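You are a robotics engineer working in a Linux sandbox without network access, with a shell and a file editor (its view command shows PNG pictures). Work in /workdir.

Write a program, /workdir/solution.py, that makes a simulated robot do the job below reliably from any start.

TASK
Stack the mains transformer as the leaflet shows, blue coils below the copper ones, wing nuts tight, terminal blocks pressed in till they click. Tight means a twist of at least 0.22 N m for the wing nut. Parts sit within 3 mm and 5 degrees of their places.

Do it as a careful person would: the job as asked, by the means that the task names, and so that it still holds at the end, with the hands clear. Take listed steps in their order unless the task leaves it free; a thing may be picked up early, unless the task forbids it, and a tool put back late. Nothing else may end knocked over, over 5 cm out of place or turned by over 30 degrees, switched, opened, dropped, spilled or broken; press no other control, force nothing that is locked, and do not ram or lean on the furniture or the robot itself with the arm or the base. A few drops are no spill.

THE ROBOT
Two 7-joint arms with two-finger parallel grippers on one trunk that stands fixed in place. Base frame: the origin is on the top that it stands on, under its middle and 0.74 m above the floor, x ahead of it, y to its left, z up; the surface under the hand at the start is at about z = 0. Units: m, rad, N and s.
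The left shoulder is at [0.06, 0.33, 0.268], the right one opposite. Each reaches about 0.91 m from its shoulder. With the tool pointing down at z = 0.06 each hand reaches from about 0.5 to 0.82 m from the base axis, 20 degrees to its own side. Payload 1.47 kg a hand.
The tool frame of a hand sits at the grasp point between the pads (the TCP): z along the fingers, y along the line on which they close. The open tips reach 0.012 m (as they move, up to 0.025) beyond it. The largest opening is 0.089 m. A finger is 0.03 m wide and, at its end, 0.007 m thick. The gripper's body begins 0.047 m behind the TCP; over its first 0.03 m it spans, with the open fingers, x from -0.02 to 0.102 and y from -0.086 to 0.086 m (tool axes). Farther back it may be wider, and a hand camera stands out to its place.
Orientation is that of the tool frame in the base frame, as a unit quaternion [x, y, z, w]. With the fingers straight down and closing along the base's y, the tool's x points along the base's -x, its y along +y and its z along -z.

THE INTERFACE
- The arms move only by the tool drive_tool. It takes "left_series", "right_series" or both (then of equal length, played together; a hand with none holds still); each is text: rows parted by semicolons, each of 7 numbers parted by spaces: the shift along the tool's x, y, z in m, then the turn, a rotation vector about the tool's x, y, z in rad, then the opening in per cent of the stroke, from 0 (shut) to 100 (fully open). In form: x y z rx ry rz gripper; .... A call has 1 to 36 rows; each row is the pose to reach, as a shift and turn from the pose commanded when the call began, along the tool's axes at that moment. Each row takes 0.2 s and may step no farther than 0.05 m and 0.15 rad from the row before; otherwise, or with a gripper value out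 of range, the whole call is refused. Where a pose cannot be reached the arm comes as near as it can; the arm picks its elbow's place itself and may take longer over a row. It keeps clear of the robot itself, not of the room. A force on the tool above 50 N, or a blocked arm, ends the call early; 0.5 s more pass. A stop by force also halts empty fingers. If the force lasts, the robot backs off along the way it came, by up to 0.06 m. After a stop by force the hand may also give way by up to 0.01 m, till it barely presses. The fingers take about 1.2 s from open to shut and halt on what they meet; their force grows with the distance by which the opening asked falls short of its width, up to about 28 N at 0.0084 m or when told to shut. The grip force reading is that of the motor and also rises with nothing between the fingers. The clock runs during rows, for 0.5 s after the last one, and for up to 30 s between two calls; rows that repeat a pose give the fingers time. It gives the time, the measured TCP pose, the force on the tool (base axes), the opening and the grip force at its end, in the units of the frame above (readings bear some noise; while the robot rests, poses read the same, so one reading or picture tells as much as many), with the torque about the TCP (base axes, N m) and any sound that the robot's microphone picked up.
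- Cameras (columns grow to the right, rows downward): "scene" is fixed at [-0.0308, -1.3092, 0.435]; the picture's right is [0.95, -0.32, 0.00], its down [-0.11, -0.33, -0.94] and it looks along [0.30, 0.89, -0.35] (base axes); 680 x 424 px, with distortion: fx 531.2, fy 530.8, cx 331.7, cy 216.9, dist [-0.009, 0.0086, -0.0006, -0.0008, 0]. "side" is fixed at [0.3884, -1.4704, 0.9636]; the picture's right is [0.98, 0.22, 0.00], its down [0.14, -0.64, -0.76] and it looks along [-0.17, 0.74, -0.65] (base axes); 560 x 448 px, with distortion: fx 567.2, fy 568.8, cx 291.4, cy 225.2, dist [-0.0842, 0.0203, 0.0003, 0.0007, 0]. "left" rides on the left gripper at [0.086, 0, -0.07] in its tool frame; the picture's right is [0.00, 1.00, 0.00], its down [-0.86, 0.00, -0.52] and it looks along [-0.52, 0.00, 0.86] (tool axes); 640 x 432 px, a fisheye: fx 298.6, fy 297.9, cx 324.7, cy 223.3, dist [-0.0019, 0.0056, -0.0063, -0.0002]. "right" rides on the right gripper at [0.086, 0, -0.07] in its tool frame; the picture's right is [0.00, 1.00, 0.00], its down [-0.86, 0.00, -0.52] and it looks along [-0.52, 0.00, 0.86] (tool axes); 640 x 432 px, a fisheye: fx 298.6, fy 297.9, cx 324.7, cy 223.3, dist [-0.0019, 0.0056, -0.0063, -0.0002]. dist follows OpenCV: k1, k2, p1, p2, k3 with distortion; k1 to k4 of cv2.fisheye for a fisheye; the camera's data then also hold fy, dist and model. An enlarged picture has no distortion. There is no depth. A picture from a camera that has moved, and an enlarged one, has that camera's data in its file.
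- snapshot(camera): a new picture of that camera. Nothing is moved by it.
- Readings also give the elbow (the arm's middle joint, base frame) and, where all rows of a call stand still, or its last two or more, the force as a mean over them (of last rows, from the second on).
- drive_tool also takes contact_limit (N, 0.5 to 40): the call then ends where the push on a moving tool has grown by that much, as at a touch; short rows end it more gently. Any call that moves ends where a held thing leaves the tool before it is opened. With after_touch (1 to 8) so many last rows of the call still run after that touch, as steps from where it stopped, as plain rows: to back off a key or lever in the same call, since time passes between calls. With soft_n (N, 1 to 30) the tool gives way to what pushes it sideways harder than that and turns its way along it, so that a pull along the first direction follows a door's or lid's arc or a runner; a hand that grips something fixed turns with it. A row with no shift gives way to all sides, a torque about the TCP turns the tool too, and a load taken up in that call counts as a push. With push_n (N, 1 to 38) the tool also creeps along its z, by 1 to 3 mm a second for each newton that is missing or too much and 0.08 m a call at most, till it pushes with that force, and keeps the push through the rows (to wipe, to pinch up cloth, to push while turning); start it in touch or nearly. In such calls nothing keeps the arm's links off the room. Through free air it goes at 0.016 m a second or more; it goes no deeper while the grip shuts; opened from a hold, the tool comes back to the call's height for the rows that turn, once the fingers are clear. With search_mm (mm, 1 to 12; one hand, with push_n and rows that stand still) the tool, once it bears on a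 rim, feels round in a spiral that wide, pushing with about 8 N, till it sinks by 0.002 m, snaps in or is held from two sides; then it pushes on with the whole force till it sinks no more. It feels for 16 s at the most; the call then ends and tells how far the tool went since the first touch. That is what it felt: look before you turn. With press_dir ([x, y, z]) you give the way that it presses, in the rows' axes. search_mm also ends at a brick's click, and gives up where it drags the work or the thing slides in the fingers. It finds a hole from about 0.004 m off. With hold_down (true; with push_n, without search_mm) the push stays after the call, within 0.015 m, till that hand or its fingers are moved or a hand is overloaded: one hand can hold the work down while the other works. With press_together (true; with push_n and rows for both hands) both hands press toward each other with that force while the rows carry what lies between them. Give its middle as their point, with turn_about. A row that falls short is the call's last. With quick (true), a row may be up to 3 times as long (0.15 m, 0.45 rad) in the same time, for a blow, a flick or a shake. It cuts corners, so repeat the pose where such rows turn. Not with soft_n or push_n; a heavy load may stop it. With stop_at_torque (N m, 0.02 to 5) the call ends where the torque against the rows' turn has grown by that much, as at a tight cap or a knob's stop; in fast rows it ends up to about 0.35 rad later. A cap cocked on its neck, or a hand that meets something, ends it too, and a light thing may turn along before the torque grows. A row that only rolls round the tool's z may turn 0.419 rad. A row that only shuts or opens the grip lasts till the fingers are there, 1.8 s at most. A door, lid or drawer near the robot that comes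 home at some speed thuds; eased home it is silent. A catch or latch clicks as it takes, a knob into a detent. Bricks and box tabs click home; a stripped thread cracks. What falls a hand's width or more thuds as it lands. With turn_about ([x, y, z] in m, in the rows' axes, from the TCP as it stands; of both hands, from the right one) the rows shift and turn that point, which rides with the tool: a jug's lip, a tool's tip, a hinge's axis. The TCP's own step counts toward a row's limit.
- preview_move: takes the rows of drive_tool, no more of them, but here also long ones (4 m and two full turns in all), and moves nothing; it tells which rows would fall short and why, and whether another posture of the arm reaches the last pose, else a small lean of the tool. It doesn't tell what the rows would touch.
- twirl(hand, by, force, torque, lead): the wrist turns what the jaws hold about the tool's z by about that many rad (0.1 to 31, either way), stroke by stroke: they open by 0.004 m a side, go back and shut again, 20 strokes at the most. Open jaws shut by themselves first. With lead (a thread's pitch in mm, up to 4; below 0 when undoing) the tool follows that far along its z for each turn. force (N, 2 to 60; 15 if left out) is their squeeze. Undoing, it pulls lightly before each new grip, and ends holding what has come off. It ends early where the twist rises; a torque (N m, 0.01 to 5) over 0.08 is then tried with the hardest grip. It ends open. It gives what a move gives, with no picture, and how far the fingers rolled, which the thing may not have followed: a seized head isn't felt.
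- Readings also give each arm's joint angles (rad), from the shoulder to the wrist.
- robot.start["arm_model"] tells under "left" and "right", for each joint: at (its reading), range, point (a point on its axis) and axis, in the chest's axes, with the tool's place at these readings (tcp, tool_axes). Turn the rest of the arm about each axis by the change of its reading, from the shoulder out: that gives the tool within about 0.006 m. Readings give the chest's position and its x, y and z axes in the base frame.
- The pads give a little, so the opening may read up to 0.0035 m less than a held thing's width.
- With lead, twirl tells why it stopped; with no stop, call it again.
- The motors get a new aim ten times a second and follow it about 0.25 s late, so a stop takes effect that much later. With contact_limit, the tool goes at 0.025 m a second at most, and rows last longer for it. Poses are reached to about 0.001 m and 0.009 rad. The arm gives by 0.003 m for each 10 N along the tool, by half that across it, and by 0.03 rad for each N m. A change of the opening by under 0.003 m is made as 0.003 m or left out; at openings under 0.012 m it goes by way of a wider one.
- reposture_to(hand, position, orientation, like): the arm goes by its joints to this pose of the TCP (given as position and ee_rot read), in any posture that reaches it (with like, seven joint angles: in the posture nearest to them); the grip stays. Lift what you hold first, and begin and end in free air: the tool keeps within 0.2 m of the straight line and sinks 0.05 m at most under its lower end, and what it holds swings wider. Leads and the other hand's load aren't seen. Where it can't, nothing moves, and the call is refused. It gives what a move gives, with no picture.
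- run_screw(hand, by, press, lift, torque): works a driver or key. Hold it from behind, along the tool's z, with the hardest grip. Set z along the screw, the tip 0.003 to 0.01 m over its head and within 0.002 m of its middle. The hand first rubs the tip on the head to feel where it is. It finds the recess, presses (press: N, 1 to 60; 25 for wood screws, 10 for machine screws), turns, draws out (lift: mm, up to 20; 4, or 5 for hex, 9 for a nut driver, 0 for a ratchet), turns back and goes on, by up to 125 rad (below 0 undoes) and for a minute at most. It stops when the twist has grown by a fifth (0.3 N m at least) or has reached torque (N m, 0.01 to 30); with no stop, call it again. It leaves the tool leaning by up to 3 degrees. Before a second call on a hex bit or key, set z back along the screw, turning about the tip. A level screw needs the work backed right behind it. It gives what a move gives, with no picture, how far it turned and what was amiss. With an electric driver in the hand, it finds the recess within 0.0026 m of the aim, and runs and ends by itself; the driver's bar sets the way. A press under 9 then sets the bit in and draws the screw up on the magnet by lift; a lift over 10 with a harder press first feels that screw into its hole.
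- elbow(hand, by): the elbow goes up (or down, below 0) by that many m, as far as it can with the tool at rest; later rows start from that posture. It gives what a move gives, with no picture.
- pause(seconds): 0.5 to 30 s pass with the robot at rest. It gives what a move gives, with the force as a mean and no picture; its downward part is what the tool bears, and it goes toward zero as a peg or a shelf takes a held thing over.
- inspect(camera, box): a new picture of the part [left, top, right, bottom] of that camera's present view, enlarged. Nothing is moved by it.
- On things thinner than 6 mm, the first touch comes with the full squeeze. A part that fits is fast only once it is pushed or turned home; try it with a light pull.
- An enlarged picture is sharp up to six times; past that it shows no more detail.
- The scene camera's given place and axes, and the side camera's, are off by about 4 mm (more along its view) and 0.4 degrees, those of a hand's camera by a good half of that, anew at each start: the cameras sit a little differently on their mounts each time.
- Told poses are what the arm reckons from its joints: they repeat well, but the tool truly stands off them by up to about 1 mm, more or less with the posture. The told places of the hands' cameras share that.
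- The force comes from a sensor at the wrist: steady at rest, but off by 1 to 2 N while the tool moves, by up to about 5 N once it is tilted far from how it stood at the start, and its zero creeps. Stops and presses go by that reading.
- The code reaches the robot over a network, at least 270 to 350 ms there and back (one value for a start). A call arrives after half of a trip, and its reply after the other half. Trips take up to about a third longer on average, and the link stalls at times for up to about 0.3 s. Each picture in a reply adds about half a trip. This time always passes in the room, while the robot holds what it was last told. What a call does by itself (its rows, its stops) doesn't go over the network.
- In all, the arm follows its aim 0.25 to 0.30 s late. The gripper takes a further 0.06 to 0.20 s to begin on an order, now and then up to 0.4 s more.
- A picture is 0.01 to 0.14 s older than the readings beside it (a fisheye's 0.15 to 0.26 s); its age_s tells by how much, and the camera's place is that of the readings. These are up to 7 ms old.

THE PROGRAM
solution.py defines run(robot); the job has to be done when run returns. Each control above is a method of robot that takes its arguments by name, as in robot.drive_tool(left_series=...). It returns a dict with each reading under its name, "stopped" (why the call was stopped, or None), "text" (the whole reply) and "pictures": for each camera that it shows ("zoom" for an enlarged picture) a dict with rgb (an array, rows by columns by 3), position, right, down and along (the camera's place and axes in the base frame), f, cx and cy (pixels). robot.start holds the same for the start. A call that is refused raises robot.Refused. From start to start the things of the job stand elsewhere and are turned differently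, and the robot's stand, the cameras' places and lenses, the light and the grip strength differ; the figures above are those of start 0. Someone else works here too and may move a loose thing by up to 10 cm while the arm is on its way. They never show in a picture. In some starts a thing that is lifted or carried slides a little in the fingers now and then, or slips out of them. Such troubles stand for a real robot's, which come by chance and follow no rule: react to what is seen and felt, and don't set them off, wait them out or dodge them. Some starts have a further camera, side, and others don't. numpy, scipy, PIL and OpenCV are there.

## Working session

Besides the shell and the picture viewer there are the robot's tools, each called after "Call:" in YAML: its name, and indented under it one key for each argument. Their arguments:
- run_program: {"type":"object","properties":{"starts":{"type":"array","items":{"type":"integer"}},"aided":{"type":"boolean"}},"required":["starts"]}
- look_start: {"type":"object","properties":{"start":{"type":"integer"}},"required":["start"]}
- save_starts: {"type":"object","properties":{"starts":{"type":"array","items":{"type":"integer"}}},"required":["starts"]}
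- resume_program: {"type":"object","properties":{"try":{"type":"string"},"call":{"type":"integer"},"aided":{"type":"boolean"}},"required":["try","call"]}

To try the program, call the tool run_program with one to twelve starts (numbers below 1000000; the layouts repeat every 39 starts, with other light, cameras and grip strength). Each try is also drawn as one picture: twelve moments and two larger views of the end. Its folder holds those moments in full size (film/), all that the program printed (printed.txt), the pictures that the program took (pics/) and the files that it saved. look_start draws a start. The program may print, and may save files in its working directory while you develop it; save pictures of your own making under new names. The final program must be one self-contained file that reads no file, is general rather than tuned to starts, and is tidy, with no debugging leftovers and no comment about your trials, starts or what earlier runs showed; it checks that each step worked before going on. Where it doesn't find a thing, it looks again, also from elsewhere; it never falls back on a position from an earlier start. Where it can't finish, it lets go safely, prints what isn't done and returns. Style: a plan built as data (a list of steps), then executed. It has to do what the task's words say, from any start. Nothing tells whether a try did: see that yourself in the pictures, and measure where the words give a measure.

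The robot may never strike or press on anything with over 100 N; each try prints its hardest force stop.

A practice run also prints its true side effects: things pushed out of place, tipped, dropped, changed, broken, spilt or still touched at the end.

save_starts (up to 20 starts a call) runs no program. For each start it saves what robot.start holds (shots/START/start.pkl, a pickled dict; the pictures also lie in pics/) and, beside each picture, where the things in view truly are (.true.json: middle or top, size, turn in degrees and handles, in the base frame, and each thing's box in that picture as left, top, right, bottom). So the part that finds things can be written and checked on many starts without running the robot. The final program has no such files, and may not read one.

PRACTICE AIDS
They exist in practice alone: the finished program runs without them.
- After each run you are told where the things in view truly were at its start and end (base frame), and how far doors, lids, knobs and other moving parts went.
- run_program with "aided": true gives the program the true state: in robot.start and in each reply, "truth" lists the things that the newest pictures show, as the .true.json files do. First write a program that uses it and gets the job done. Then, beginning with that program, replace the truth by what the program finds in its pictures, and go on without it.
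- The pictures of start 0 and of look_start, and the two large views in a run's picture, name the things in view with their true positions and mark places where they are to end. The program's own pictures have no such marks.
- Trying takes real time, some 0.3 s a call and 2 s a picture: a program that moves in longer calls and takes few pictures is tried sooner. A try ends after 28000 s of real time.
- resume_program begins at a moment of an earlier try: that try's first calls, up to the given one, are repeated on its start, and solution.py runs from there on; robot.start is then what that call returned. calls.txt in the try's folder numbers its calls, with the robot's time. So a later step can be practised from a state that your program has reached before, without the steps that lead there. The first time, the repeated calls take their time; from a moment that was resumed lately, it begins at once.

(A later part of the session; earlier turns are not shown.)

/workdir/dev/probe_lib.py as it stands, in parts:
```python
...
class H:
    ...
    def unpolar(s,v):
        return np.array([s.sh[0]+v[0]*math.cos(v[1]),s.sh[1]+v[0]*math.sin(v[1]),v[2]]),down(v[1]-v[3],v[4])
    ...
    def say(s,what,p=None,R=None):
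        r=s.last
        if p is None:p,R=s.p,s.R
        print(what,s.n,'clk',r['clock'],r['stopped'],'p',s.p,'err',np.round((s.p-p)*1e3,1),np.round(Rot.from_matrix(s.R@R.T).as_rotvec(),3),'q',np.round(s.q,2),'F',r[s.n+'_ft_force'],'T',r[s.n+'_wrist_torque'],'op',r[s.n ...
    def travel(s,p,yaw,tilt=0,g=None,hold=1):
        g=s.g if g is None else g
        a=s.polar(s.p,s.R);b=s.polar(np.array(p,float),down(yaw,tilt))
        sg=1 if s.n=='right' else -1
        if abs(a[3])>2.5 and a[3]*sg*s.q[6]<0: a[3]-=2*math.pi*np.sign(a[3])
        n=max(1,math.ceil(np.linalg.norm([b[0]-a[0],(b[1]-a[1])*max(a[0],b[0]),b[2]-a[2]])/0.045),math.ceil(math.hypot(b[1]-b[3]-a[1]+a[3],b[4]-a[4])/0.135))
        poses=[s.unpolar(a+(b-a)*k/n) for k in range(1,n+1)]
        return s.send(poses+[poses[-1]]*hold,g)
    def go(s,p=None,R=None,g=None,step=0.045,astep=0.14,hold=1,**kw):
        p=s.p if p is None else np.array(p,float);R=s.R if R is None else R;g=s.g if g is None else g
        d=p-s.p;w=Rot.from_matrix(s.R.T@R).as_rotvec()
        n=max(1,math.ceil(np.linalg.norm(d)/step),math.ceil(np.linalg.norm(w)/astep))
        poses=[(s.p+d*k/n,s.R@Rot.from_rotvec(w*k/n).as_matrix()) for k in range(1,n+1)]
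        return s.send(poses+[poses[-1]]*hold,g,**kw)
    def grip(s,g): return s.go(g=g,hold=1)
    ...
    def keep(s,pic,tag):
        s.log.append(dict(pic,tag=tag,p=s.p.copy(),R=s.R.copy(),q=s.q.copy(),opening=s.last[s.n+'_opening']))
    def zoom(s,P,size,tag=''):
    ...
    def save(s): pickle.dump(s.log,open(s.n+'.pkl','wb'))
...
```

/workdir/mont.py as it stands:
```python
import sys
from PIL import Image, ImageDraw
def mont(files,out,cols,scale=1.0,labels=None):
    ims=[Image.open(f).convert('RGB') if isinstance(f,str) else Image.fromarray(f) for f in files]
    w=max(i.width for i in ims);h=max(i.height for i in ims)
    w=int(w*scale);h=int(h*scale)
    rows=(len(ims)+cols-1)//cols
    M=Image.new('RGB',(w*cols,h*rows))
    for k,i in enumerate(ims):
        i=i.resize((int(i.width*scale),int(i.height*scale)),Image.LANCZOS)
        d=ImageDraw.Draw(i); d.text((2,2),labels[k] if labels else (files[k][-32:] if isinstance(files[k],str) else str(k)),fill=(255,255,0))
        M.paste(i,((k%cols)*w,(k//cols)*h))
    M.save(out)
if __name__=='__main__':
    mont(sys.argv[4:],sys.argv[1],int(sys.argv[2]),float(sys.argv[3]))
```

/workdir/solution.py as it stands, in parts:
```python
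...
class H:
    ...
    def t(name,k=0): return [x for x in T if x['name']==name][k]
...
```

View /workdir/pics/m2.png

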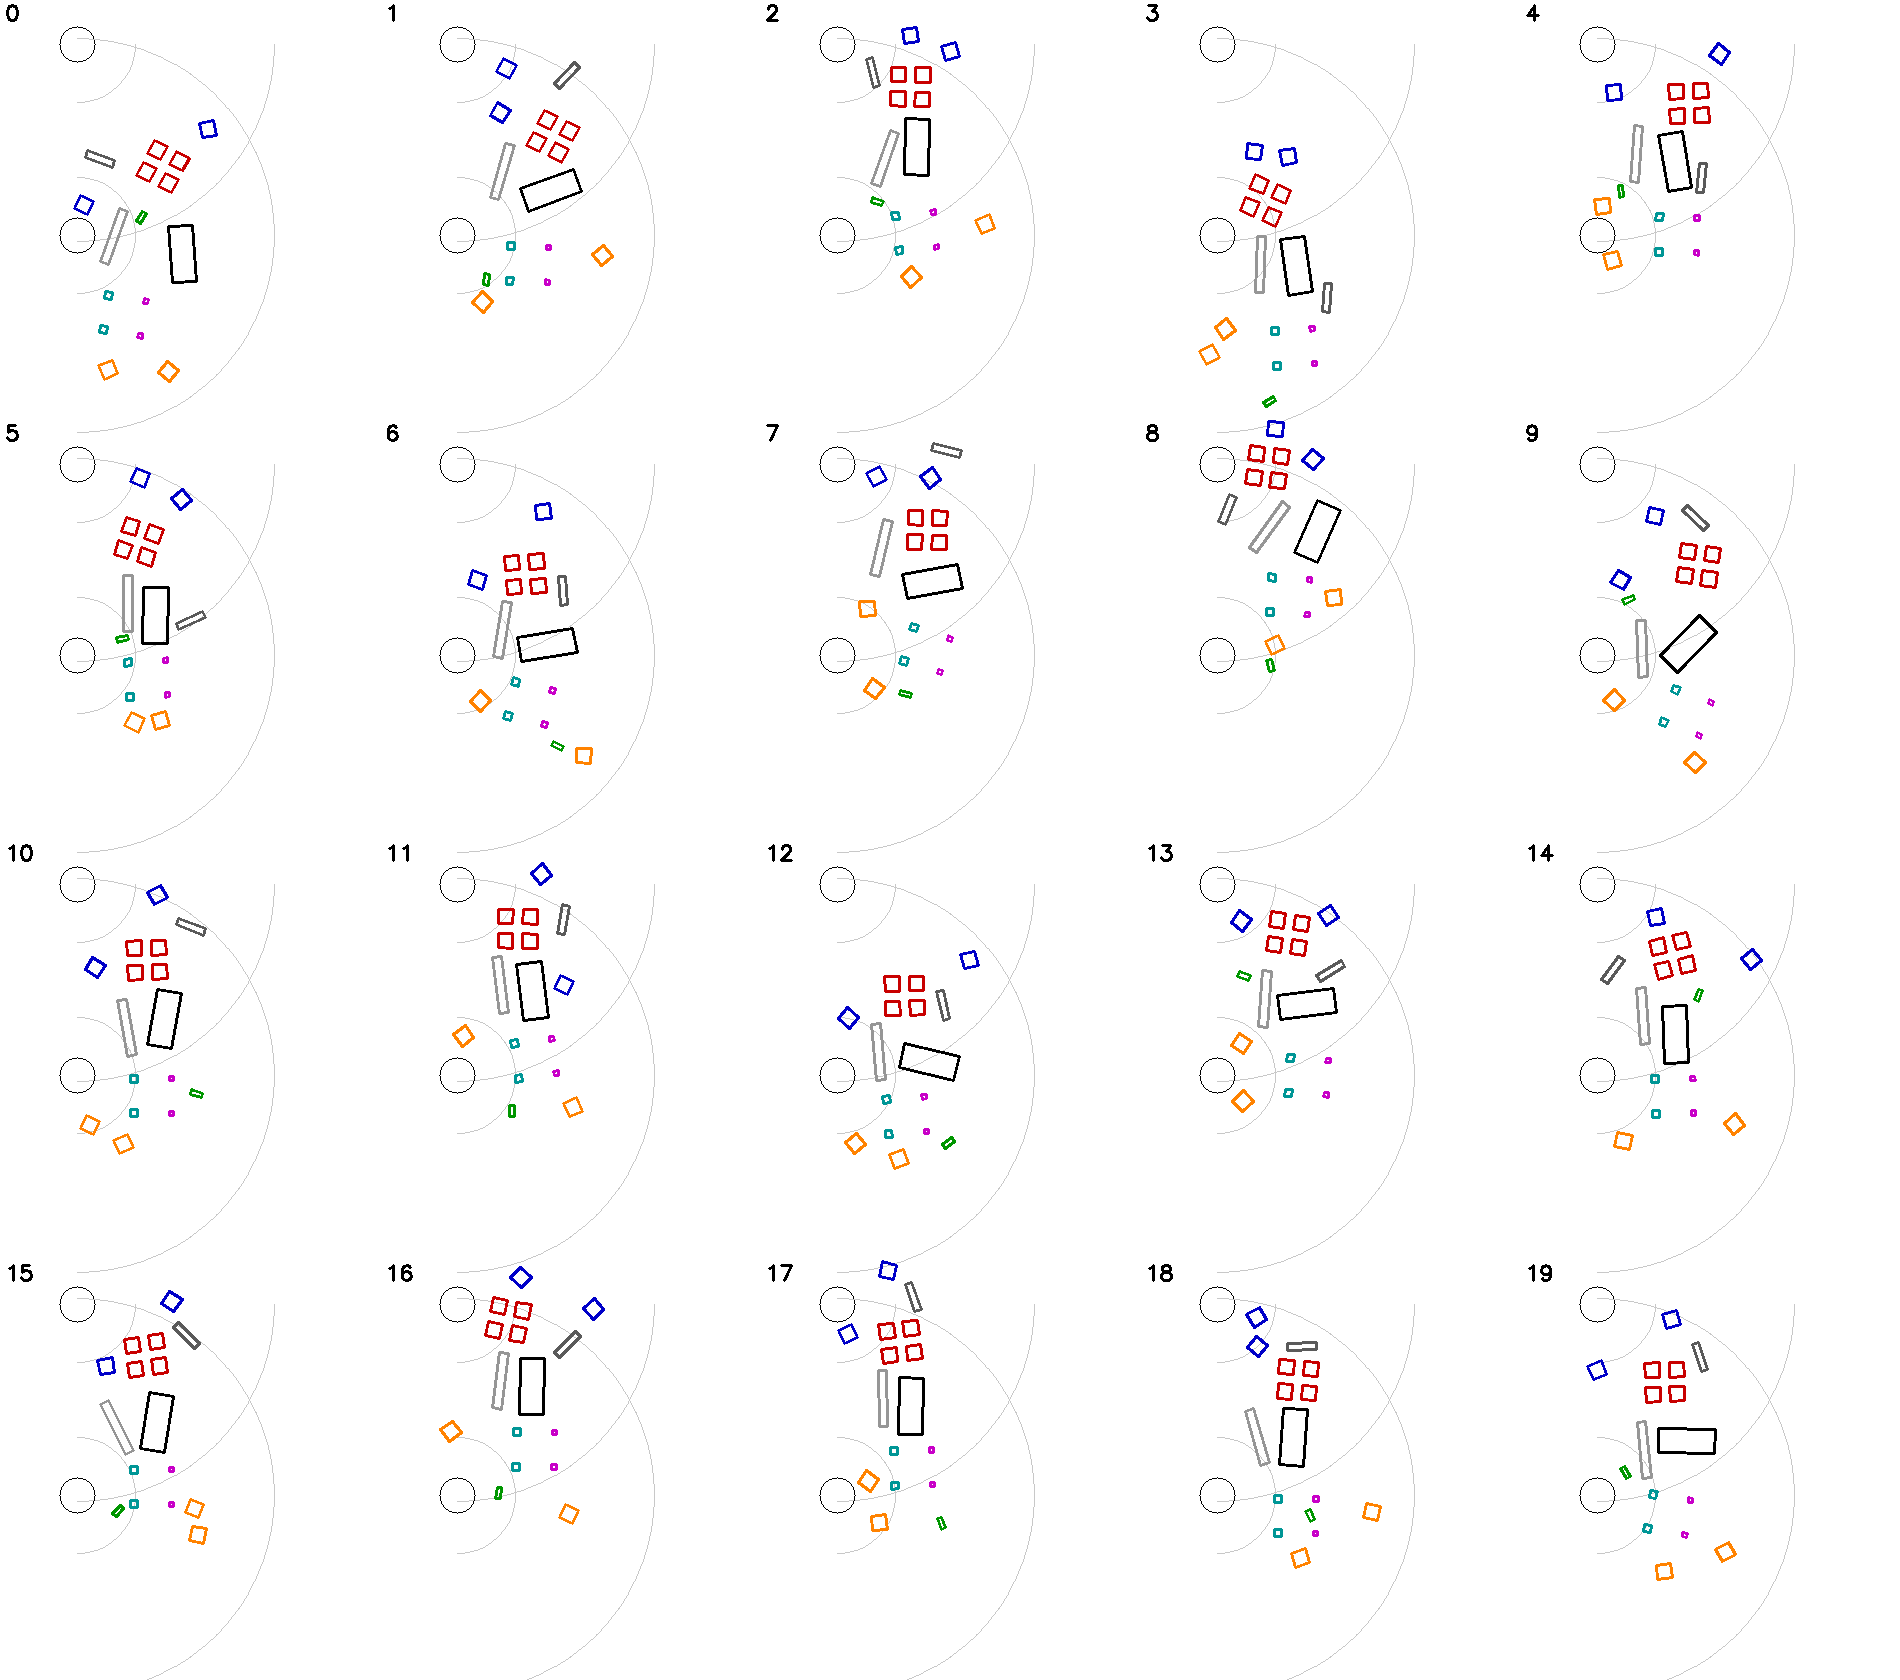

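```bash
cd /workdir; head -8 runs/005_start1/printed.txt | cut -c1-250; ls runs/005_start1; python3 - <<'E'
import pickle
from mont import mont
L=pickle.load(open('runs/005_start1/right.pkl','rb'))
z=[p for p in L if 'model' not in p]
mont([p['rgb'] for p in z[:5]]+[z[5]['rgb']],'pics/m1.png',3,1)
mont([p['rgb'] for p in z[7:19]],'pics/m2.png',4,0.7)
E
```

```text
go 44 left clk 10.4 None p [0.3507 0.2998 0.3297] err [ 0.7 -0.2 -0.3] [ 0.001  0.002 -0.003] q [-0.37 -0.68  0.32  2.31  0.2   1.5   2.44] F [-0.2, -0.2, 0.1] T [0.03, -0.03, 0.0] op 0.0887 0.1 {}
go 19 right clk 15.0 None p [ 0.3591 -0.1997  0.3302] err [-0.9  0.3  0.2] [ 0.001 -0.002 -0.001] q [-0.65 -0.78  0.71  2.2   0.48  1.58  1.9 ] F [0.1, 0.1, 0.1] T [-0.02, 0.02, 0.0] op 0.0887 0.0 {}
pause right clk 16.3 None p [ 0.3592 -0.1998  0.33  ] err [0. 0. 0.] [0. 0. 0.] q [-0.65 -0.78  0.71  2.2   0.48  1.58  1.9 ] F [0.1, -0.1, 0.0] T [0.01, 0.02, 0.0] op 0.0887 0.0 {'left_mean force': [-0.06, -0.08, -0.06], 'right_mean force': [0.15, -
pause right clk 17.6 None p [ 0.3592 -0.1998  0.33  ] err [0. 0. 0.] [0. 0. 0.] q [-0.65 -0.78  0.71  2.2   0.48  1.58  1.9 ] F [0.0, -0.1, -0.1] T [0.01, 0.0, 0.0] op 0.0887 0.1 {'left_mean force': [-0.06, -0.08, -0.06], 'right_mean force': [0.15, -
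pause right clk 19.0 None p [ 0.3592 -0.1998  0.33  ] err [0. 0. 0.] [0. 0. 0.] q [-0.65 -0.78  0.71  2.2   0.48  1.58  1.9 ] F [0.2, 0.0, 0.0] T [0.0, 0.02, 0.0] op 0.0887 0.0 {'left_mean force': [-0.07, -0.08, -0.06], 'right_mean force': [0.13, -0.
go 19 right clk 23.6 None p [ 0.4284 -0.1557  0.2031] err [-0.1  0.4  0. ] [-0.002 -0.     0.003] q [-0.24 -0.22  0.65  2.3   0.16  1.02 -0.04] F [0.1, 0.4, -0.2] T [-0.06, 0.02, 0.01] op 0.0887 0.1 {}
zoom core [187, 100, 460, 373] 1.97 times; (640, 640, 3) 588.8 323.1 283.9
go 7 right clk 26.8 None p [ 0.403  -0.1287  0.2028] err [ 0.1 -0.6 -0.3] [-0.003 -0.002 -0.001] q [-0.09 -0.25  0.59  2.34  0.16  1.02 -0.73] F [0.1, 0.0, 0.0] T [0.0, 0.02, 0.0] op 0.0887 0.2 {}
calls.txt
film
film.png
pics
printed.txt
right.pkl
solution.py
```

View /workdir/pics/m1.png

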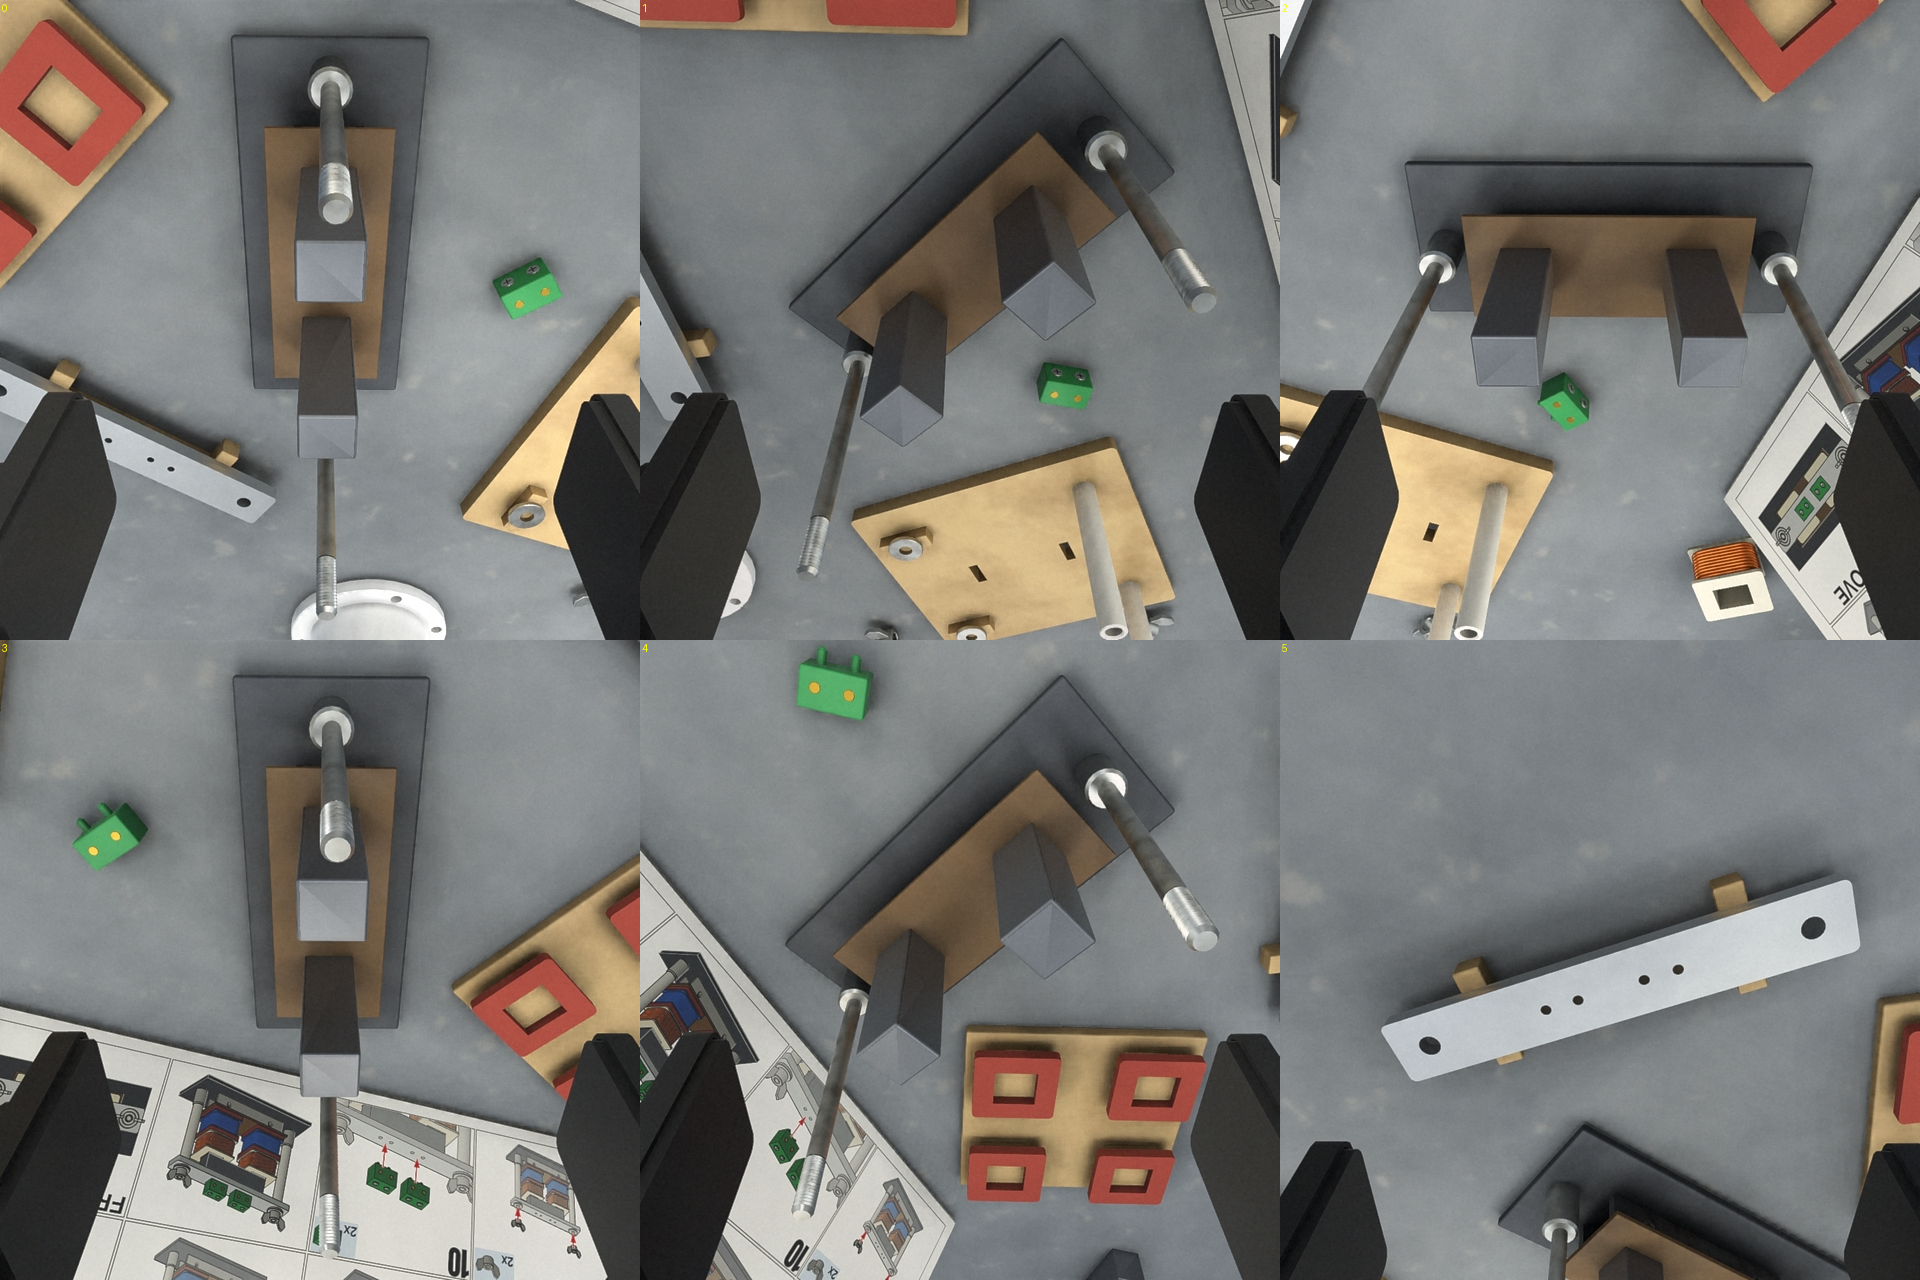

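View /workdir/pics/m2.png

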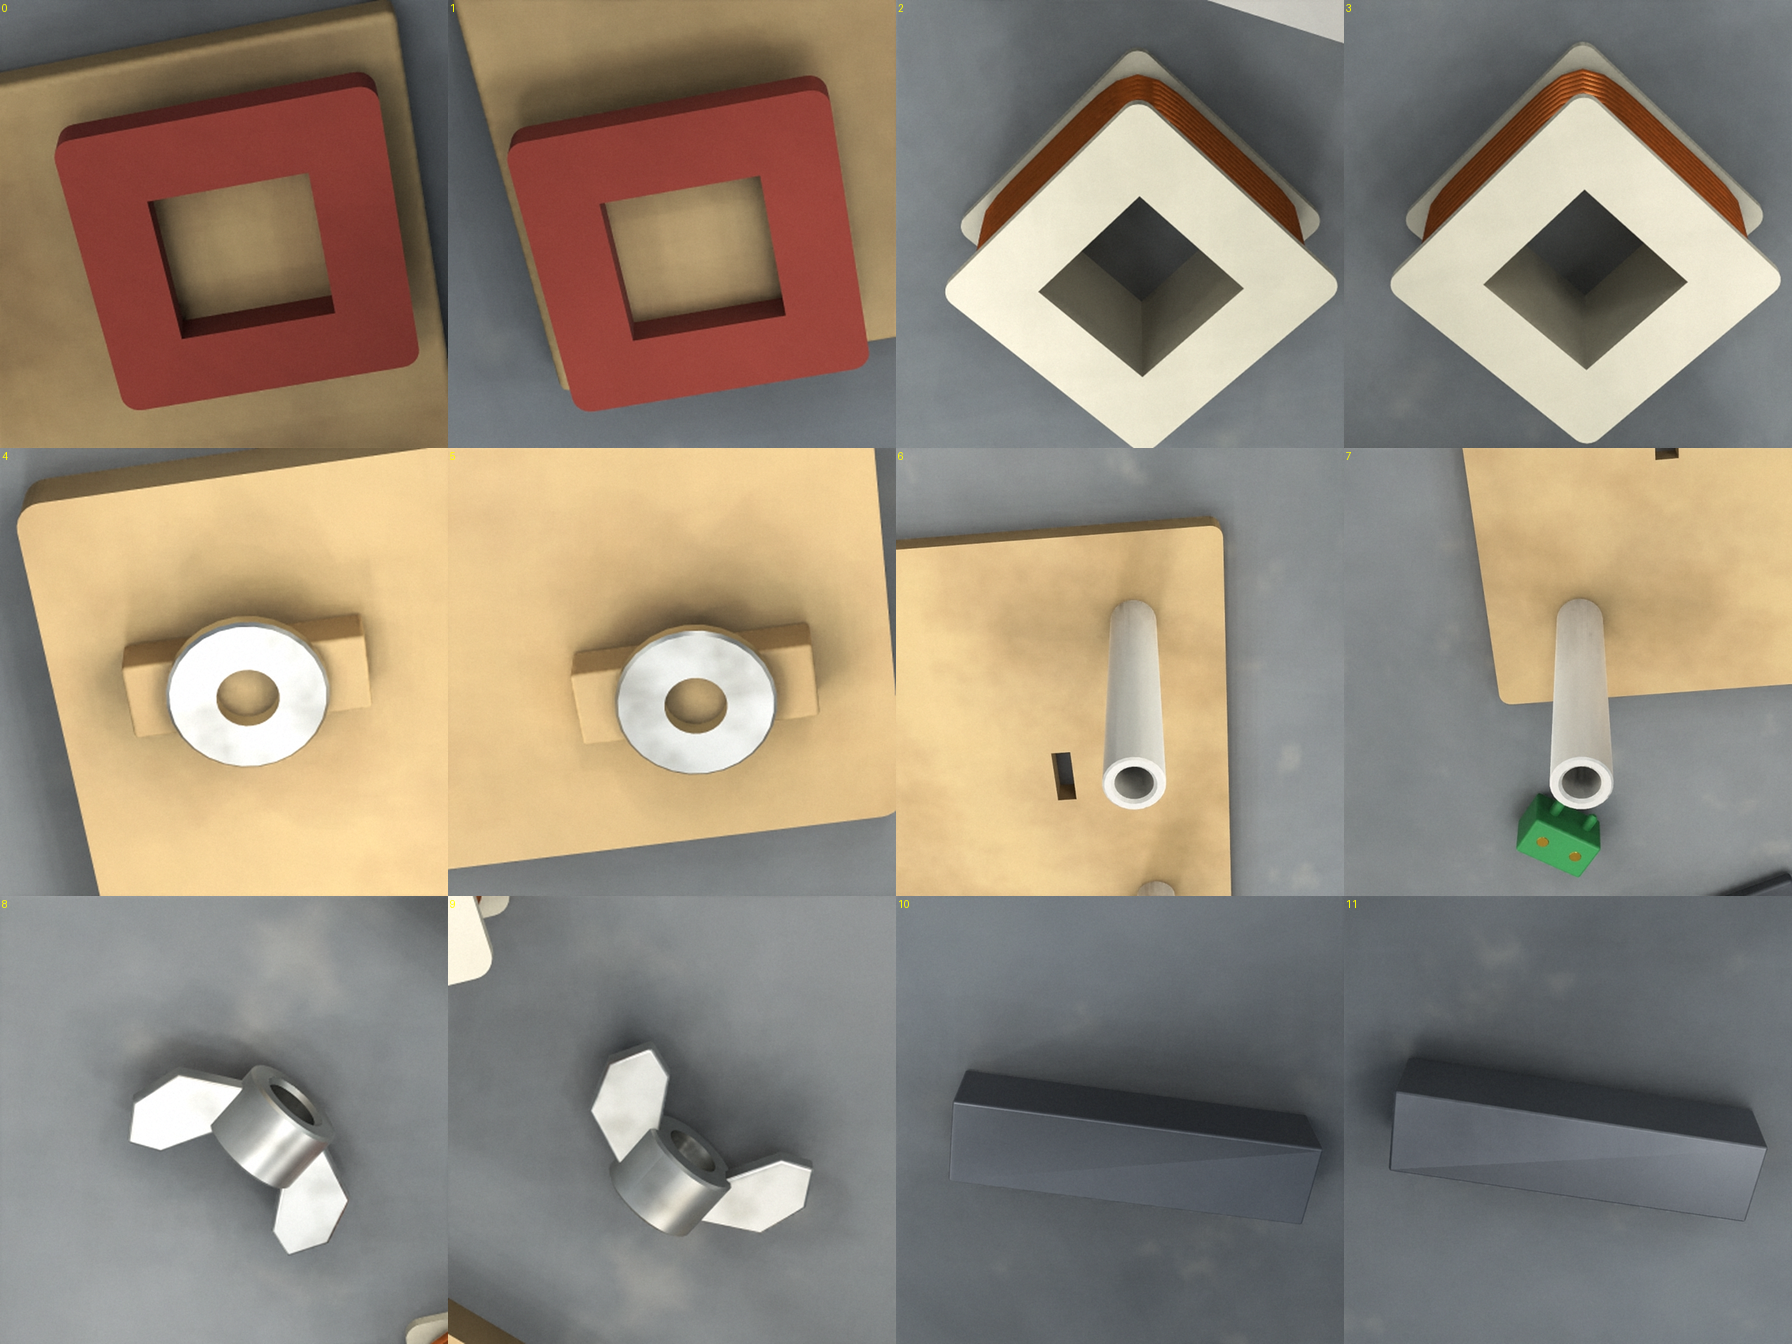

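```bash
cd /workdir; cat > dev/meas.py <<'E'
import numpy as np, cv2, math, pickle
from scipy.optimize import least_squares
from scipy.spatial.transform import Rotation as Rot
def cam(pic,cal):
    A=np.stack([pic['right'],pic['down'],pic['along']],1); R=pic['R']
    u,_,vt=np.linalg.svd(A);A=u@vt
    return pic['position']+R@cal[:3], R@Rot.from_rotvec(cal[3:6]).as_matrix()@R.T@A
def project(pic,P,cal=np.zeros(6)):
    c,A=cam(pic,cal); d=(P-c)@A
    if pic.get('model')=='fisheye':
        r=np.hypot(d[:,0],d[:,1]);th=np.arctan2(r,d[:,2]);k=pic['dist'];t2=th*th
        s=th*(1+t2*(k[0]+t2*(k[1]+t2*(k[2]+t2*k[3]))))/np.maximum(r,1e-9)
        return np.stack([pic['cx']+pic['f']*s*d[:,0],pic['cy']+pic['fy']*s*d[:,1]],1)
    return np.stack([pic['cx']+pic['f']*d[:,0]/d[:,2],pic['cy']+pic['f']*d[:,1]/d[:,2]],1)
def seg(a,b,n=10,m=0.12):
    a,b=np.array(a,float),np.array(b,float);t=np.linspace(m,1-m,n)[:,None]
    return np.hstack([a+(b-a)*t,np.tile((b-a)/np.linalg.norm(b-a),(n,1))])
def rect(cx,cy,z,L,W,n=10,m=.12):
    c=[(cx+i*L/2,cy+j*W/2,z) for i,j in((1,1),(-1,1),(-1,-1),(1,-1))]
    return np.vstack([seg(c[k],c[(k+1)%4],n,m) for k in range(4)])
def circ(cx,cy,z,r,n=20):
    a=np.linspace(0,2*np.pi,n,endpoint=False)
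    return np.stack([cx+r*np.cos(a),cy+r*np.sin(a),z+0*a,-np.sin(a),np.cos(a),0*a],1)
def rod(cx,cy,z0,z1,r,eye,n=10):
    d=np.array([cx-eye[0],cy-eye[1]]);D=np.linalg.norm(d);d/=D;p=np.array([-d[1],d[0]])
    k=min(r/D,.99);o=[-d*r*k+s*p*r*math.sqrt(1-k*k) for s in(1,-1)]
    return np.vstack([seg([cx+q[0],cy+q[1],z0],[cx+q[0],cy+q[1],z1],n,0.02) for q in o])
def place(E,x,y,yaw):
    R=Rot.from_rotvec([0,0,yaw]).as_matrix();return np.hstack([E[:,:3]@R.T+[x,y,0],E[:,3:]@R.T])
def find(pic,E,cal,rng):
    if 'fl' not in pic: pic['fl']=cv2.GaussianBlur(pic['rgb'].astype(np.float32),(0,0),0.7)
    u=project(pic,E[:,:3],cal);t=project(pic,E[:,:3]+1e-4*E[:,3:],cal)-u;t/=np.linalg.norm(t,axis=1)[:,None];n=np.stack([-t[:,1],t[:,0]],1)
    s=np.arange(-rng-1,rng+1.01,.5);S=0
    for o in(-2,-1,0,1,2):
        q=(u+o*t)[:,None]+s[None,:,None]*n[:,None];S=S+cv2.remap(pic['fl'],q[...,0].astype(np.float32),q[...,1].astype(np.float32),cv2.INTER_LINEAR,borderMode=cv2.BORDER_REPLICATE)/5
    g=np.linalg.norm(S[:,2:]-S[:,:-2],axis=2);ss=s[1:-1]
    k=np.argmax((np.minimum(g,25)+.1*g)[:,1:-1]*np.exp(-.5*(ss[1:-1]/rng)**2),1)+1;i=np.arange(len(k))
    for _ in range(3):
        k=np.clip(k+np.where(g[i,k+1]>g[i,k],1,np.where(g[i,k-1]>g[i,k],-1,0)),1,len(ss)-2)
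    a,b,c=g[i,k-1],g[i,k],g[i,k+1];off=ss[k]+.5*np.clip(.5*(a-c)/np.minimum(a-2*b+c,-1e-6),-1,1)
    h,w=pic['rgb'].shape[:2]
    ok=(b>4)&(u[:,0]>2)&(u[:,0]<w-3)&(u[:,1]>2)&(u[:,1]<h-3)
    return u+n*off[:,None],n,ok
def fit(pics,model,P,free,cal,freecal=False,ranges=(10,6,4,3,2,2)):
    P=dict(P);cal=cal.copy()
    for rng in ranges:
        obs=[find(p,model(P,cam(p,cal)[0]),cal,rng) for p in pics]
        def res(x):
            Q=dict(P);Q.update({k:v for k,v in zip(free,x)});c=x[len(free):]*1e-3 if freecal else cal
            r=[((project(p,model(Q,cam(p,c)[0])[:,:3],c)-o)*n).sum(1)[ok] for p,(o,n,ok) in zip(pics,obs)]
            r.append((x[:len(free)]-x0[:len(free)])*.1)
            if freecal:r.append(c*[100,100,100,60,60,60])
            return np.concatenate(r)
        x0=np.array([P[k] for k in free]+(list(cal*1e3) if freecal else []),float)
        s=least_squares(res,x0,loss='cauchy',f_scale=max(.4,rng/5),max_nfev=25)
        P.update({k:v for k,v in zip(free,s.x)})
        if freecal:cal=s.x[len(free):]*1e-3
    print('median res',np.median(abs(s.fun)).round(2),{k:round(float(P[k]),2) for k in free},np.round(cal*1e3,2))
    return P,cal
def draw(pic,E,cal,k=1):
    im=cv2.resize(pic['rgb'],None,fx=k,fy=k,interpolation=cv2.INTER_CUBIC)
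    for u in (project(pic,E[:,:3],cal)+.5)*k-.5: cv2.circle(im,(int(u[0]*16),int(u[1]*16)),14,(255,0,255),-1,cv2.LINE_AA,4)
    return im
def wrapm(f):
    def m(P,eye):
        a=math.radians(P['yaw']);d=eye*1e3-[P['x'],P['y'],0];e=np.array([d[0]*math.cos(a)+d[1]*math.sin(a),-d[0]*math.sin(a)+d[1]*math.cos(a),d[2]])
        E=place(f(P,e),P['x'],P['y'],a);E[:,:3]*=1e-3;return E
    return m
E
cat > dev/m1.py <<'E'
import sys;sys.path+=['/workdir','/workdir/dev']
from meas import *
from mont import mont
L=pickle.load(open('runs/005_start1/right.pkl','rb'))
Z=lambda t:[p for p in L if 'model' not in p and p['tag']==t]
@wrapm
def core(P,e):
    E=[rect(0,0,P['hb'],P['L'],P['W'],20),rect(0,0,P['hp'],P['Lp'],P['Wp'],20)]
    for s in(1,-1):
        E+=[rect(s*P['a'],0,P['hl'],P['s'],P['s2'],8),rod(s*P['b'],0,50,120,P['rs'],e),circ(s*P['b'],0,P['hc'],P['rc']),circ(s*P['b'],0,P['ht'],P['rt'],12)]
        for i in(1,-1):
            for j in(1,-1): E.append(seg([s*P['a']+i*P['s']/2,j*P['s2']/2,35],[s*P['a']+i*P['s']/2,j*P['s2']/2,95],6))
    return np.vstack(E)
P=dict(x=382,y=-173,yaw=-160,hb=6,L=194,W=84,hp=30,Lp=132,Wp=50,a=38,hl=100,s=24,s2=24,b=82,rs=4,hc=28,rc=8,ht=150,rt=3.2)
P,cal=fit(Z('core'),core,P,['x','y','yaw'],np.zeros(6),True,(12,8,6))
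P,cal=fit(Z('core'),core,P,[k for k in P if k not in('L','W')],cal,True,(10,8,6,4,3,2,2))
np.save('dev/cal1.npy',cal)
mont([draw(p,core(P,cam(p,cal)[0]),cal) for p in Z('core')[1:3]],'pics/m1.png',2)
@wrapm
def ring(P,e): return np.vstack([rect(0,0,P['h'],P['L'],P['L']),rect(0,0,P['h'],P['l'],P['l'])])
fit(Z('fibre spacer'),ring,dict(x=371,y=69,yaw=-116,h=23,L=50,l=26),['x','y','yaw','h','L','l'],cal,False,(20,10,6,3,2))
fit(Z('secondary coil'),ring,dict(x=561,y=-399,yaw=38,h=28,L=50,l=26),['x','y','yaw','h','L','l'],cal,False,(20,10,6,3,2))
@wrapm
def wash(P,e): return np.vstack([circ(0,0,P['h'],P['R'],40),circ(0,0,P['h'],P['r'],30)])
fit(Z('steel washer'),wash,dict(x=245,y=-365,yaw=0,h=21,R=12,r=4.5),['x','y','h','R','r'],cal,False,(20,10,6,3,2))
fit(Z('stud sleeve'),wash,dict(x=375,y=-370,yaw=0,h=104,R=7.5,r=4.7),['x','y','h','R','r'],cal,False,(10,6,3,2))
@wrapm
def bar(P,e): return np.vstack([rect(0,0,P['h'],P['L'],P['W'],20)]+[circ(s*P[a],0,P['h'],P[r]) for s in(1,-1) for a,r in(('b','R'),('c','r'),('d','r'))])
fit(Z('clamp bar'),bar,dict(x=215,y=-109,yaw=-106,h=20,L=194,W=30,b=82,R=4.7,c=14,d=28,r=2.2),['x','y','yaw','h','L','W','b','R','c','d','r'],cal,False,(10,6,3,2))
E
python3 dev/m1.py
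```

```text
median res 0.92 {'x': 381.82, 'y': -173.63, 'yaw': -159.88} [  2.65  -3.48   3.96   0.25  -6.03 -10.11]
median res 0.32 {'x': 381.86, 'y': -173.61, 'yaw': -154.24, 'hb': -8.68, 'hp': 18.36, 'Lp': 131.5, 'Wp': 53.57, 'a': 37.91, 'hl': 87.78, 's': 23.36, 's2': 23.25, 'b': 80.86, 'rs': 3.85, 'hc': 16.71, 'rc': 8.73, 'ht': 134.35, 'rt': 2.95} [  -0.74  -16.91   16.92    0.26    0.81 -109.46]
median res 0.24 {'x': 371.27, 'y': 69.35, 'yaw': -110.15, 'h': 28.98, 'L': 46.09, 'l': 21.6} [  -0.74  -16.91   16.92    0.26    0.81 -109.46]
median res 0.05 {'x': 561.26, 'y': -399.69, 'yaw': 44.28, 'h': 30.18, 'L': 57.06, 'l': 29.11} [  -0.74  -16.91   16.92    0.26    0.81 -109.46]
median res 1.12 {'x': 244.69, 'y': -364.6, 'h': 18.83, 'R': 11.3, 'r': 3.33} [  -0.74  -16.91   16.92    0.26    0.81 -109.46]
median res 1.25 {'x': 376.06, 'y': -369.61, 'h': 102.7, 'R': 7.07, 'r': 4.5} [  -0.74  -16.91   16.92    0.26    0.81 -109.46]
median res 0.93 {'x': 215.27, 'y': -108.93, 'yaw': -106.84, 'h': 19.77, 'L': 199.41, 'W': 28.23, 'b': 84.72, 'R': 5.84, 'c': 14.32, 'd': 27.69, 'r': 3.83} [  -0.74  -16.91   16.92    0.26    0.81 -109.46]
```

View /workdir/pics/m1.png

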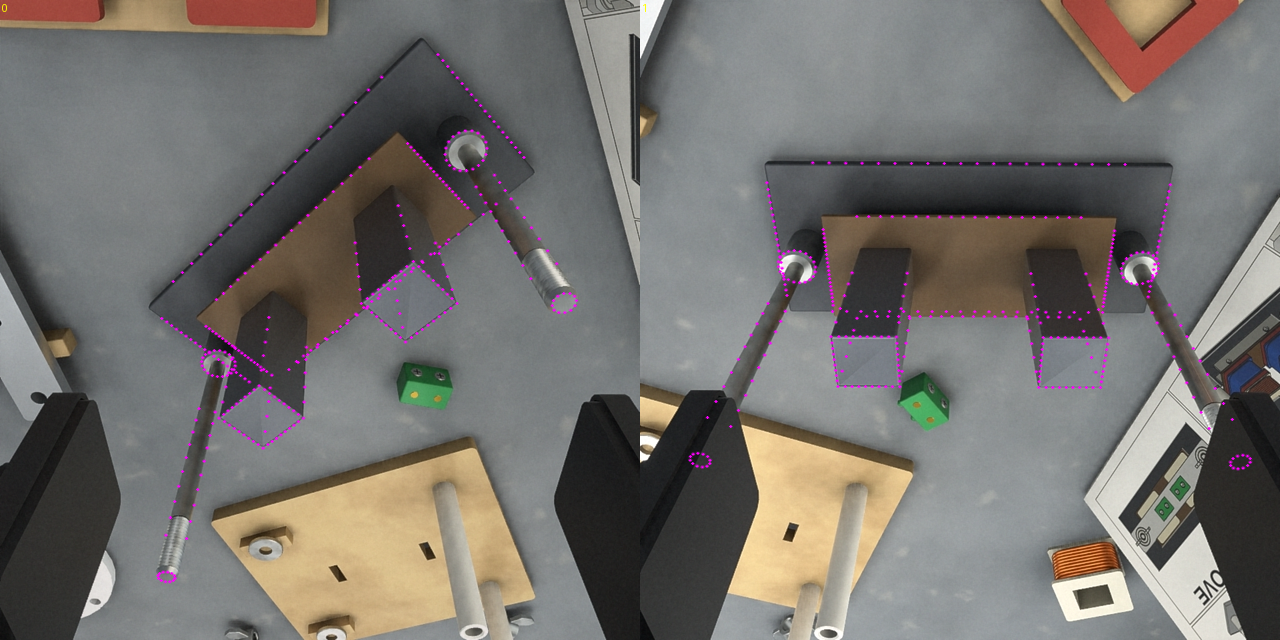

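```bash
cd /workdir; sed -i 's/\[100,100,100,60,60,60\]/[1500,1500,1500,1500,1500,1500]/' dev/meas.py; sed -i "s/if k not in('L','W')/if k not in('L','ht')/; s/Wp=50/Wp=54/; s/hp=30/hp=32/; s/l=26)/l=25.5)/g; s/rc=8,/rc=9,/" dev/m1.py; python3 dev/m1.py
```

```text
median res 0.81 {'x': 381.77, 'y': -173.68, 'yaw': -160.47} [ 3.06 -2.11  3.7   0.34 -7.39  0.01]
median res 0.34 {'x': 381.82, 'y': -173.64, 'yaw': -160.51, 'hb': 6.76, 'W': 84.37, 'hp': 34.11, 'Lp': 131.42, 'Wp': 53.58, 'a': 37.89, 'hl': 103.38, 's': 23.4, 's2': 23.21, 'b': 80.83, 'rs': 3.85, 'hc': 32.48, 'rc': 8.7, 'rt': 2.98} [ 0.2  -2.2   1.4  -0.35  0.46 -0.02]
median res 0.32 {'x': 371.12, 'y': 68.87, 'yaw': -116.67, 'h': 23.93, 'L': 49.85, 'l': 25.23} [ 0.2  -2.2   1.4  -0.35  0.46 -0.02]
median res 0.07 {'x': 560.81, 'y': -399.42, 'yaw': 38.05, 'h': 27.43, 'L': 50.13, 'l': 25.35} [ 0.2  -2.2   1.4  -0.35  0.46 -0.02]
median res 0.37 {'x': 245.19, 'y': -364.51, 'h': 21.52, 'R': 11.43, 'r': 4.6} [ 0.2  -2.2   1.4  -0.35  0.46 -0.02]
median res 0.58 {'x': 375.27, 'y': -369.81, 'h': 103.06, 'R': 7.43, 'r': 4.6} [ 0.2  -2.2   1.4  -0.35  0.46 -0.02]
median res 0.16 {'x': 215.26, 'y': -108.85, 'yaw': -105.93, 'h': 20.33, 'L': 193.78, 'W': 30.04, 'b': 80.86, 'R': 4.49, 'c': 13.99, 'd': 27.98, 'r': 2.05} [ 0.2  -2.2   1.4  -0.35  0.46 -0.02]
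```

```bash
cd /workdir; cat dev/probe_lib.py > solution.py; cat >> solution.py <<'E'
def run(robot):
    h=H(robot,'right'); l=H(robot,'left')
    sc=robot.start['pictures']['scene']
    def sz(P,size,tag):
        d=np.array(P)-sc['position'];x,y,z=d@sc['right'],d@sc['down'],d@sc['along']
        u,v=sc['cx']+sc['f']*x/z,sc['cy']+sc['f']*y/z;w=sc['f']*size/z/2
        H_,W_=sc['rgb'].shape[:2]
        r=robot.inspect(camera='scene',box=[int(np.clip(u-w*1.6,0,W_)),int(np.clip(v-w,0,H_)),int(np.clip(u+w*1.6,0,W_)),int(np.clip(v+w,0,H_))]);h.keep(r['pictures']['zoom'],tag)
    try:
        print(sc['position'],sc['along'],sc['rgb'].shape)
        P=np.array([0.3,-0.68,0.25]);d=P-sc['position'];a=math.atan2(d[1],d[0])
        elev=math.atan2(-d[2]-0.05,np.hypot(d[0],d[1]))
        h.travel(P,a-math.pi/2)
        for g in (100,0):
            h.grip(g);sz(P+[0,0,.07],.22,'side%d'%g)
        h.travel(P,a-math.pi,-elev)
        for g in (100,62,30,0):
            h.grip(g);sz(h.p-h.R[:,2]*.05,.18,'front%d'%g);h.zoom(h.p,0.1,'fing%d'%g)
        h.travel([0.28,-0.7,0.05],-0.5)
        for g in (0,20,45,70,100):
            h.go([0.28,-0.7,0.035],g=g);h.go([0.28,-0.7,0.005],contact_limit=2,step=.002,quiet=True)
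            h.say('touch%d'%g)
            if g==0:print(h.last['text'])
            h.go([0.28,-0.7,0.035])
        h.travel([0.28,-0.7,0.15],-0.9)
        for tilt in(0,-0.3,-0.6,-0.9,-1.2,0.4):
          for r in (0.08,0.11,0.14,0.17,0.2):
            poses=[h.unpolar([rr,-1.0,z,0,tl]) for rr,z,tl in((0.3,0.15,tilt),(r+0.03,0.09,tilt),(r,0.025,tilt))]
            rows=[list(h.R.T@(p-h.p))+list(Rot.from_matrix(h.R.T@R).as_rotvec())+[100] for p,R in poses]
            x=robot.preview_move(right_series=';'.join(' '.join('%.5f'%v for v in x) for x in rows))
            print(tilt,r,x['text'][:170])
        print(x)
    finally:
        h.save()
E
```

```text
(no output)
```

Call:
run_program:
  starts: [1]
  aided: true

```text
start 1: the program ran to its end; ended at 65 s after 65 calls; force stops 0; side effects: none; picture: runs/006_start1/film.png
truly, at the start (base frame, m): transformer core middle [0.382, -0.173, 0.075], turned -160.0 degrees; iron yoke middle [0.438, 0.223, 0.012], turned -134.0 degrees; clamp bar middle [0.215, -0.109, 0.016], turned -106.0 degrees; fibre spacer middle [0.371, 0.069, 0.02], turned -116.0 degrees; primary coil middle [0.208, 0.094, 0.014], turned 59.0 degrees; fibre spacer middle [0.333, -0.006, 0.02], turned -116.0 degrees; secondary coil middle [0.561, -0.399, 0.014], turned 38.0 degrees; stud sleeve middle [0.375, -0.37, 0.057], turned -92.0 degrees; steel washer middle [0.245, -0.365, 0.02], turned -92.0 degrees; fibre spacer middle [0.446, 0.032, 0.02], turned -116.0 degrees; primary coil middle [0.229, 0.246, 0.014], turned -28.0 degrees; fibre spacer middle [0.409, -0.043, 0.02], turned -116.0 degrees; secondary coil middle [0.147, -0.559, 0.014], turned 138.0 degrees; stud sleeve middle [0.37, -0.49, 0.057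], turned -92.0 degrees; steel washer middle [0.24, -0.485, 0.02], turned -92.0 degrees; wing nut middle [0.161, -0.481, 0.008], turned -95.0 degrees
truly, at the end (base frame, m): transformer core middle [0.382, -0.173, 0.075], turned -160.0 degrees; iron yoke middle [0.438, 0.223, 0.012], turned -134.0 degrees; clamp bar middle [0.215, -0.109, 0.016], turned -106.0 degrees; fibre spacer middle [0.371, 0.069, 0.02], turned -116.0 degrees; primary coil middle [0.208, 0.094, 0.014], turned 59.0 degrees; fibre spacer middle [0.333, -0.006, 0.02], turned -116.0 degrees; secondary coil middle [0.561, -0.399, 0.014], turned 38.0 degrees; stud sleeve middle [0.375, -0.37, 0.057], turned -92.0 degrees; steel washer middle [0.245, -0.365, 0.02], turned -92.0 degrees; fibre spacer middle [0.446, 0.032, 0.02], turned -116.0 degrees; primary coil middle [0.229, 0.246, 0.014], turned -28.0 degrees; fibre spacer middle [0.409, -0.043, 0.02], turned -116.0 degrees; secondary coil middle [0.147, -0.559, 0.014], turned 138.0 degrees; stud sleeve middle [0.37, -0.49, 0.057], turned -92.0 degrees; steel washer middle [0.24, -0.485, 0.02], turned -92.0 degrees; wing nut middle [0.161, -0.481, 0.008], turned -95.0 degrees
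d (1 is at the shoulder); short by 0.066 m and 0.0 rad; no clear posture reaches the last pose from here; it does with the tool turned by [0.122, -0.209, 0.105] rad about the base axes)', 'truth': [{'name': 'transformer core', 'centre': [0.382, -0.173, 0.075], 'size': [0.194, 0.084, 0.15], 'yaw': -160.0, 'tilt': 0, 'foot_top_z': [0.0, 0.15]}, {'name': 'iron yoke', 'centre': [0.438, 0.223, 0.012], 'size': [0.1, 0.024, 0.024], 'yaw': -134.0, 'tilt': 0, 'foot_top_z': [0.0, 0.024]}, {'name': 'clamp bar', 'centre': [0.215, -0.109, 0.016], 'size': [0.194, 0.03, 0.008], 'yaw': -106.0, 'tilt': 0, 'foot_top_z': [0.012, 0.02]}, {'name': 'fibre spacer', 'centre': [0.371, 0.069, 0.02], 'size': [0.05, 0.05, 0.006], 'yaw': -116.0, 'tilt': 0, 'foot_top_z': [0.017, 0.023]}, {'name': 'primary coil', 'centre': [0.208, 0.094, 0.014], 'size': [0.05, 0.05, 0.028], 'yaw': 59.0, 'tilt': 0, 'foot_top_z': [0.0, 0.028]}, {'name': 'fibre spacer', 'centre': [0.333, -0.006, 0.02], 'size': [0.05, 0.05, 0.006], 'yaw': -116.0, 'tilt': 0, 'foot_top_z': [0.017, 0.023]}, {'name': 'secondary coil', 'centre': [0.561, -0.399, 0.014], 'size': [0.05, 0.05, 0.028], 'yaw': 38.0, 'tilt': 0, 'foot_top_z': [0.0, 0.028]}, {'name': 'stud sleeve', 'centre': [0.375, -0.37, 0.057], 'size': [0.015, 0.015, 0.094], 'yaw': -92.0, 'tilt': 0, 'foot_top_z': [0.01, 0.104]}, {'name': 'steel washer', 'centre': [0.245, -0.365, 0.02], 'size': [0.024, 0.024, 0.003], 'yaw': -92.0, 'tilt': 0, 'foot_top_z': [0.018, 0.021]}, {'name': 'fibre spacer', 'centre': [0.446, 0.032, 0.02], 'size': [0.05, 0.05, 0.006], 'yaw': -116.0, 'tilt': 0, 'foot_top_z': [0.017, 0.023]}, {'name': 'primary coil', 'centre': [0.229, 0.246, 0.014], 'size': [0.05, 0.05, 0.028], 'yaw': -28.0, 'tilt': 0, 'foot_top_z': [0.0, 0.028]}, {'name': 'fibre spacer', 'centre':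 [0.409, -0.043, 0.02], 'size': [0.05, 0.05, 0.006], 'yaw': -116.0, 'tilt': 0, 'foot_top_z': [0.017, 0.023]}, {'name': 'secondary coil', 'centre': [0.147, -0.559, 0.014], 'size': [0.05, 0.05, 0.028], 'yaw': 138.0, 'tilt': 0, 'foot_top_z': [0.0, 0.028]}, {'name': 'stud sleeve', 'centre': [0.37, -0.49, 0.057], 'size': [0.015, 0.015, 0.094], 'yaw': -92.0, 'tilt': 0, 'foot_top_z': [0.01, 0.104]}, {'name': 'steel washer', 'centre': [0.24, -0.485, 0.02], 'size': [0.024, 0.024, 0.003], 'yaw': -92.0, 'tilt': 0, 'foot_top_z': [0.018, 0.021]}, {'name': 'wing nut', 'centre': [0.161, -0.481, 0.008], 'size': [0.039, 0.016, 0.021], 'yaw': -95.0, 'tilt': 90, 'foot_top_z': [0.0, 0.016]}], 'pictures': {}}
```

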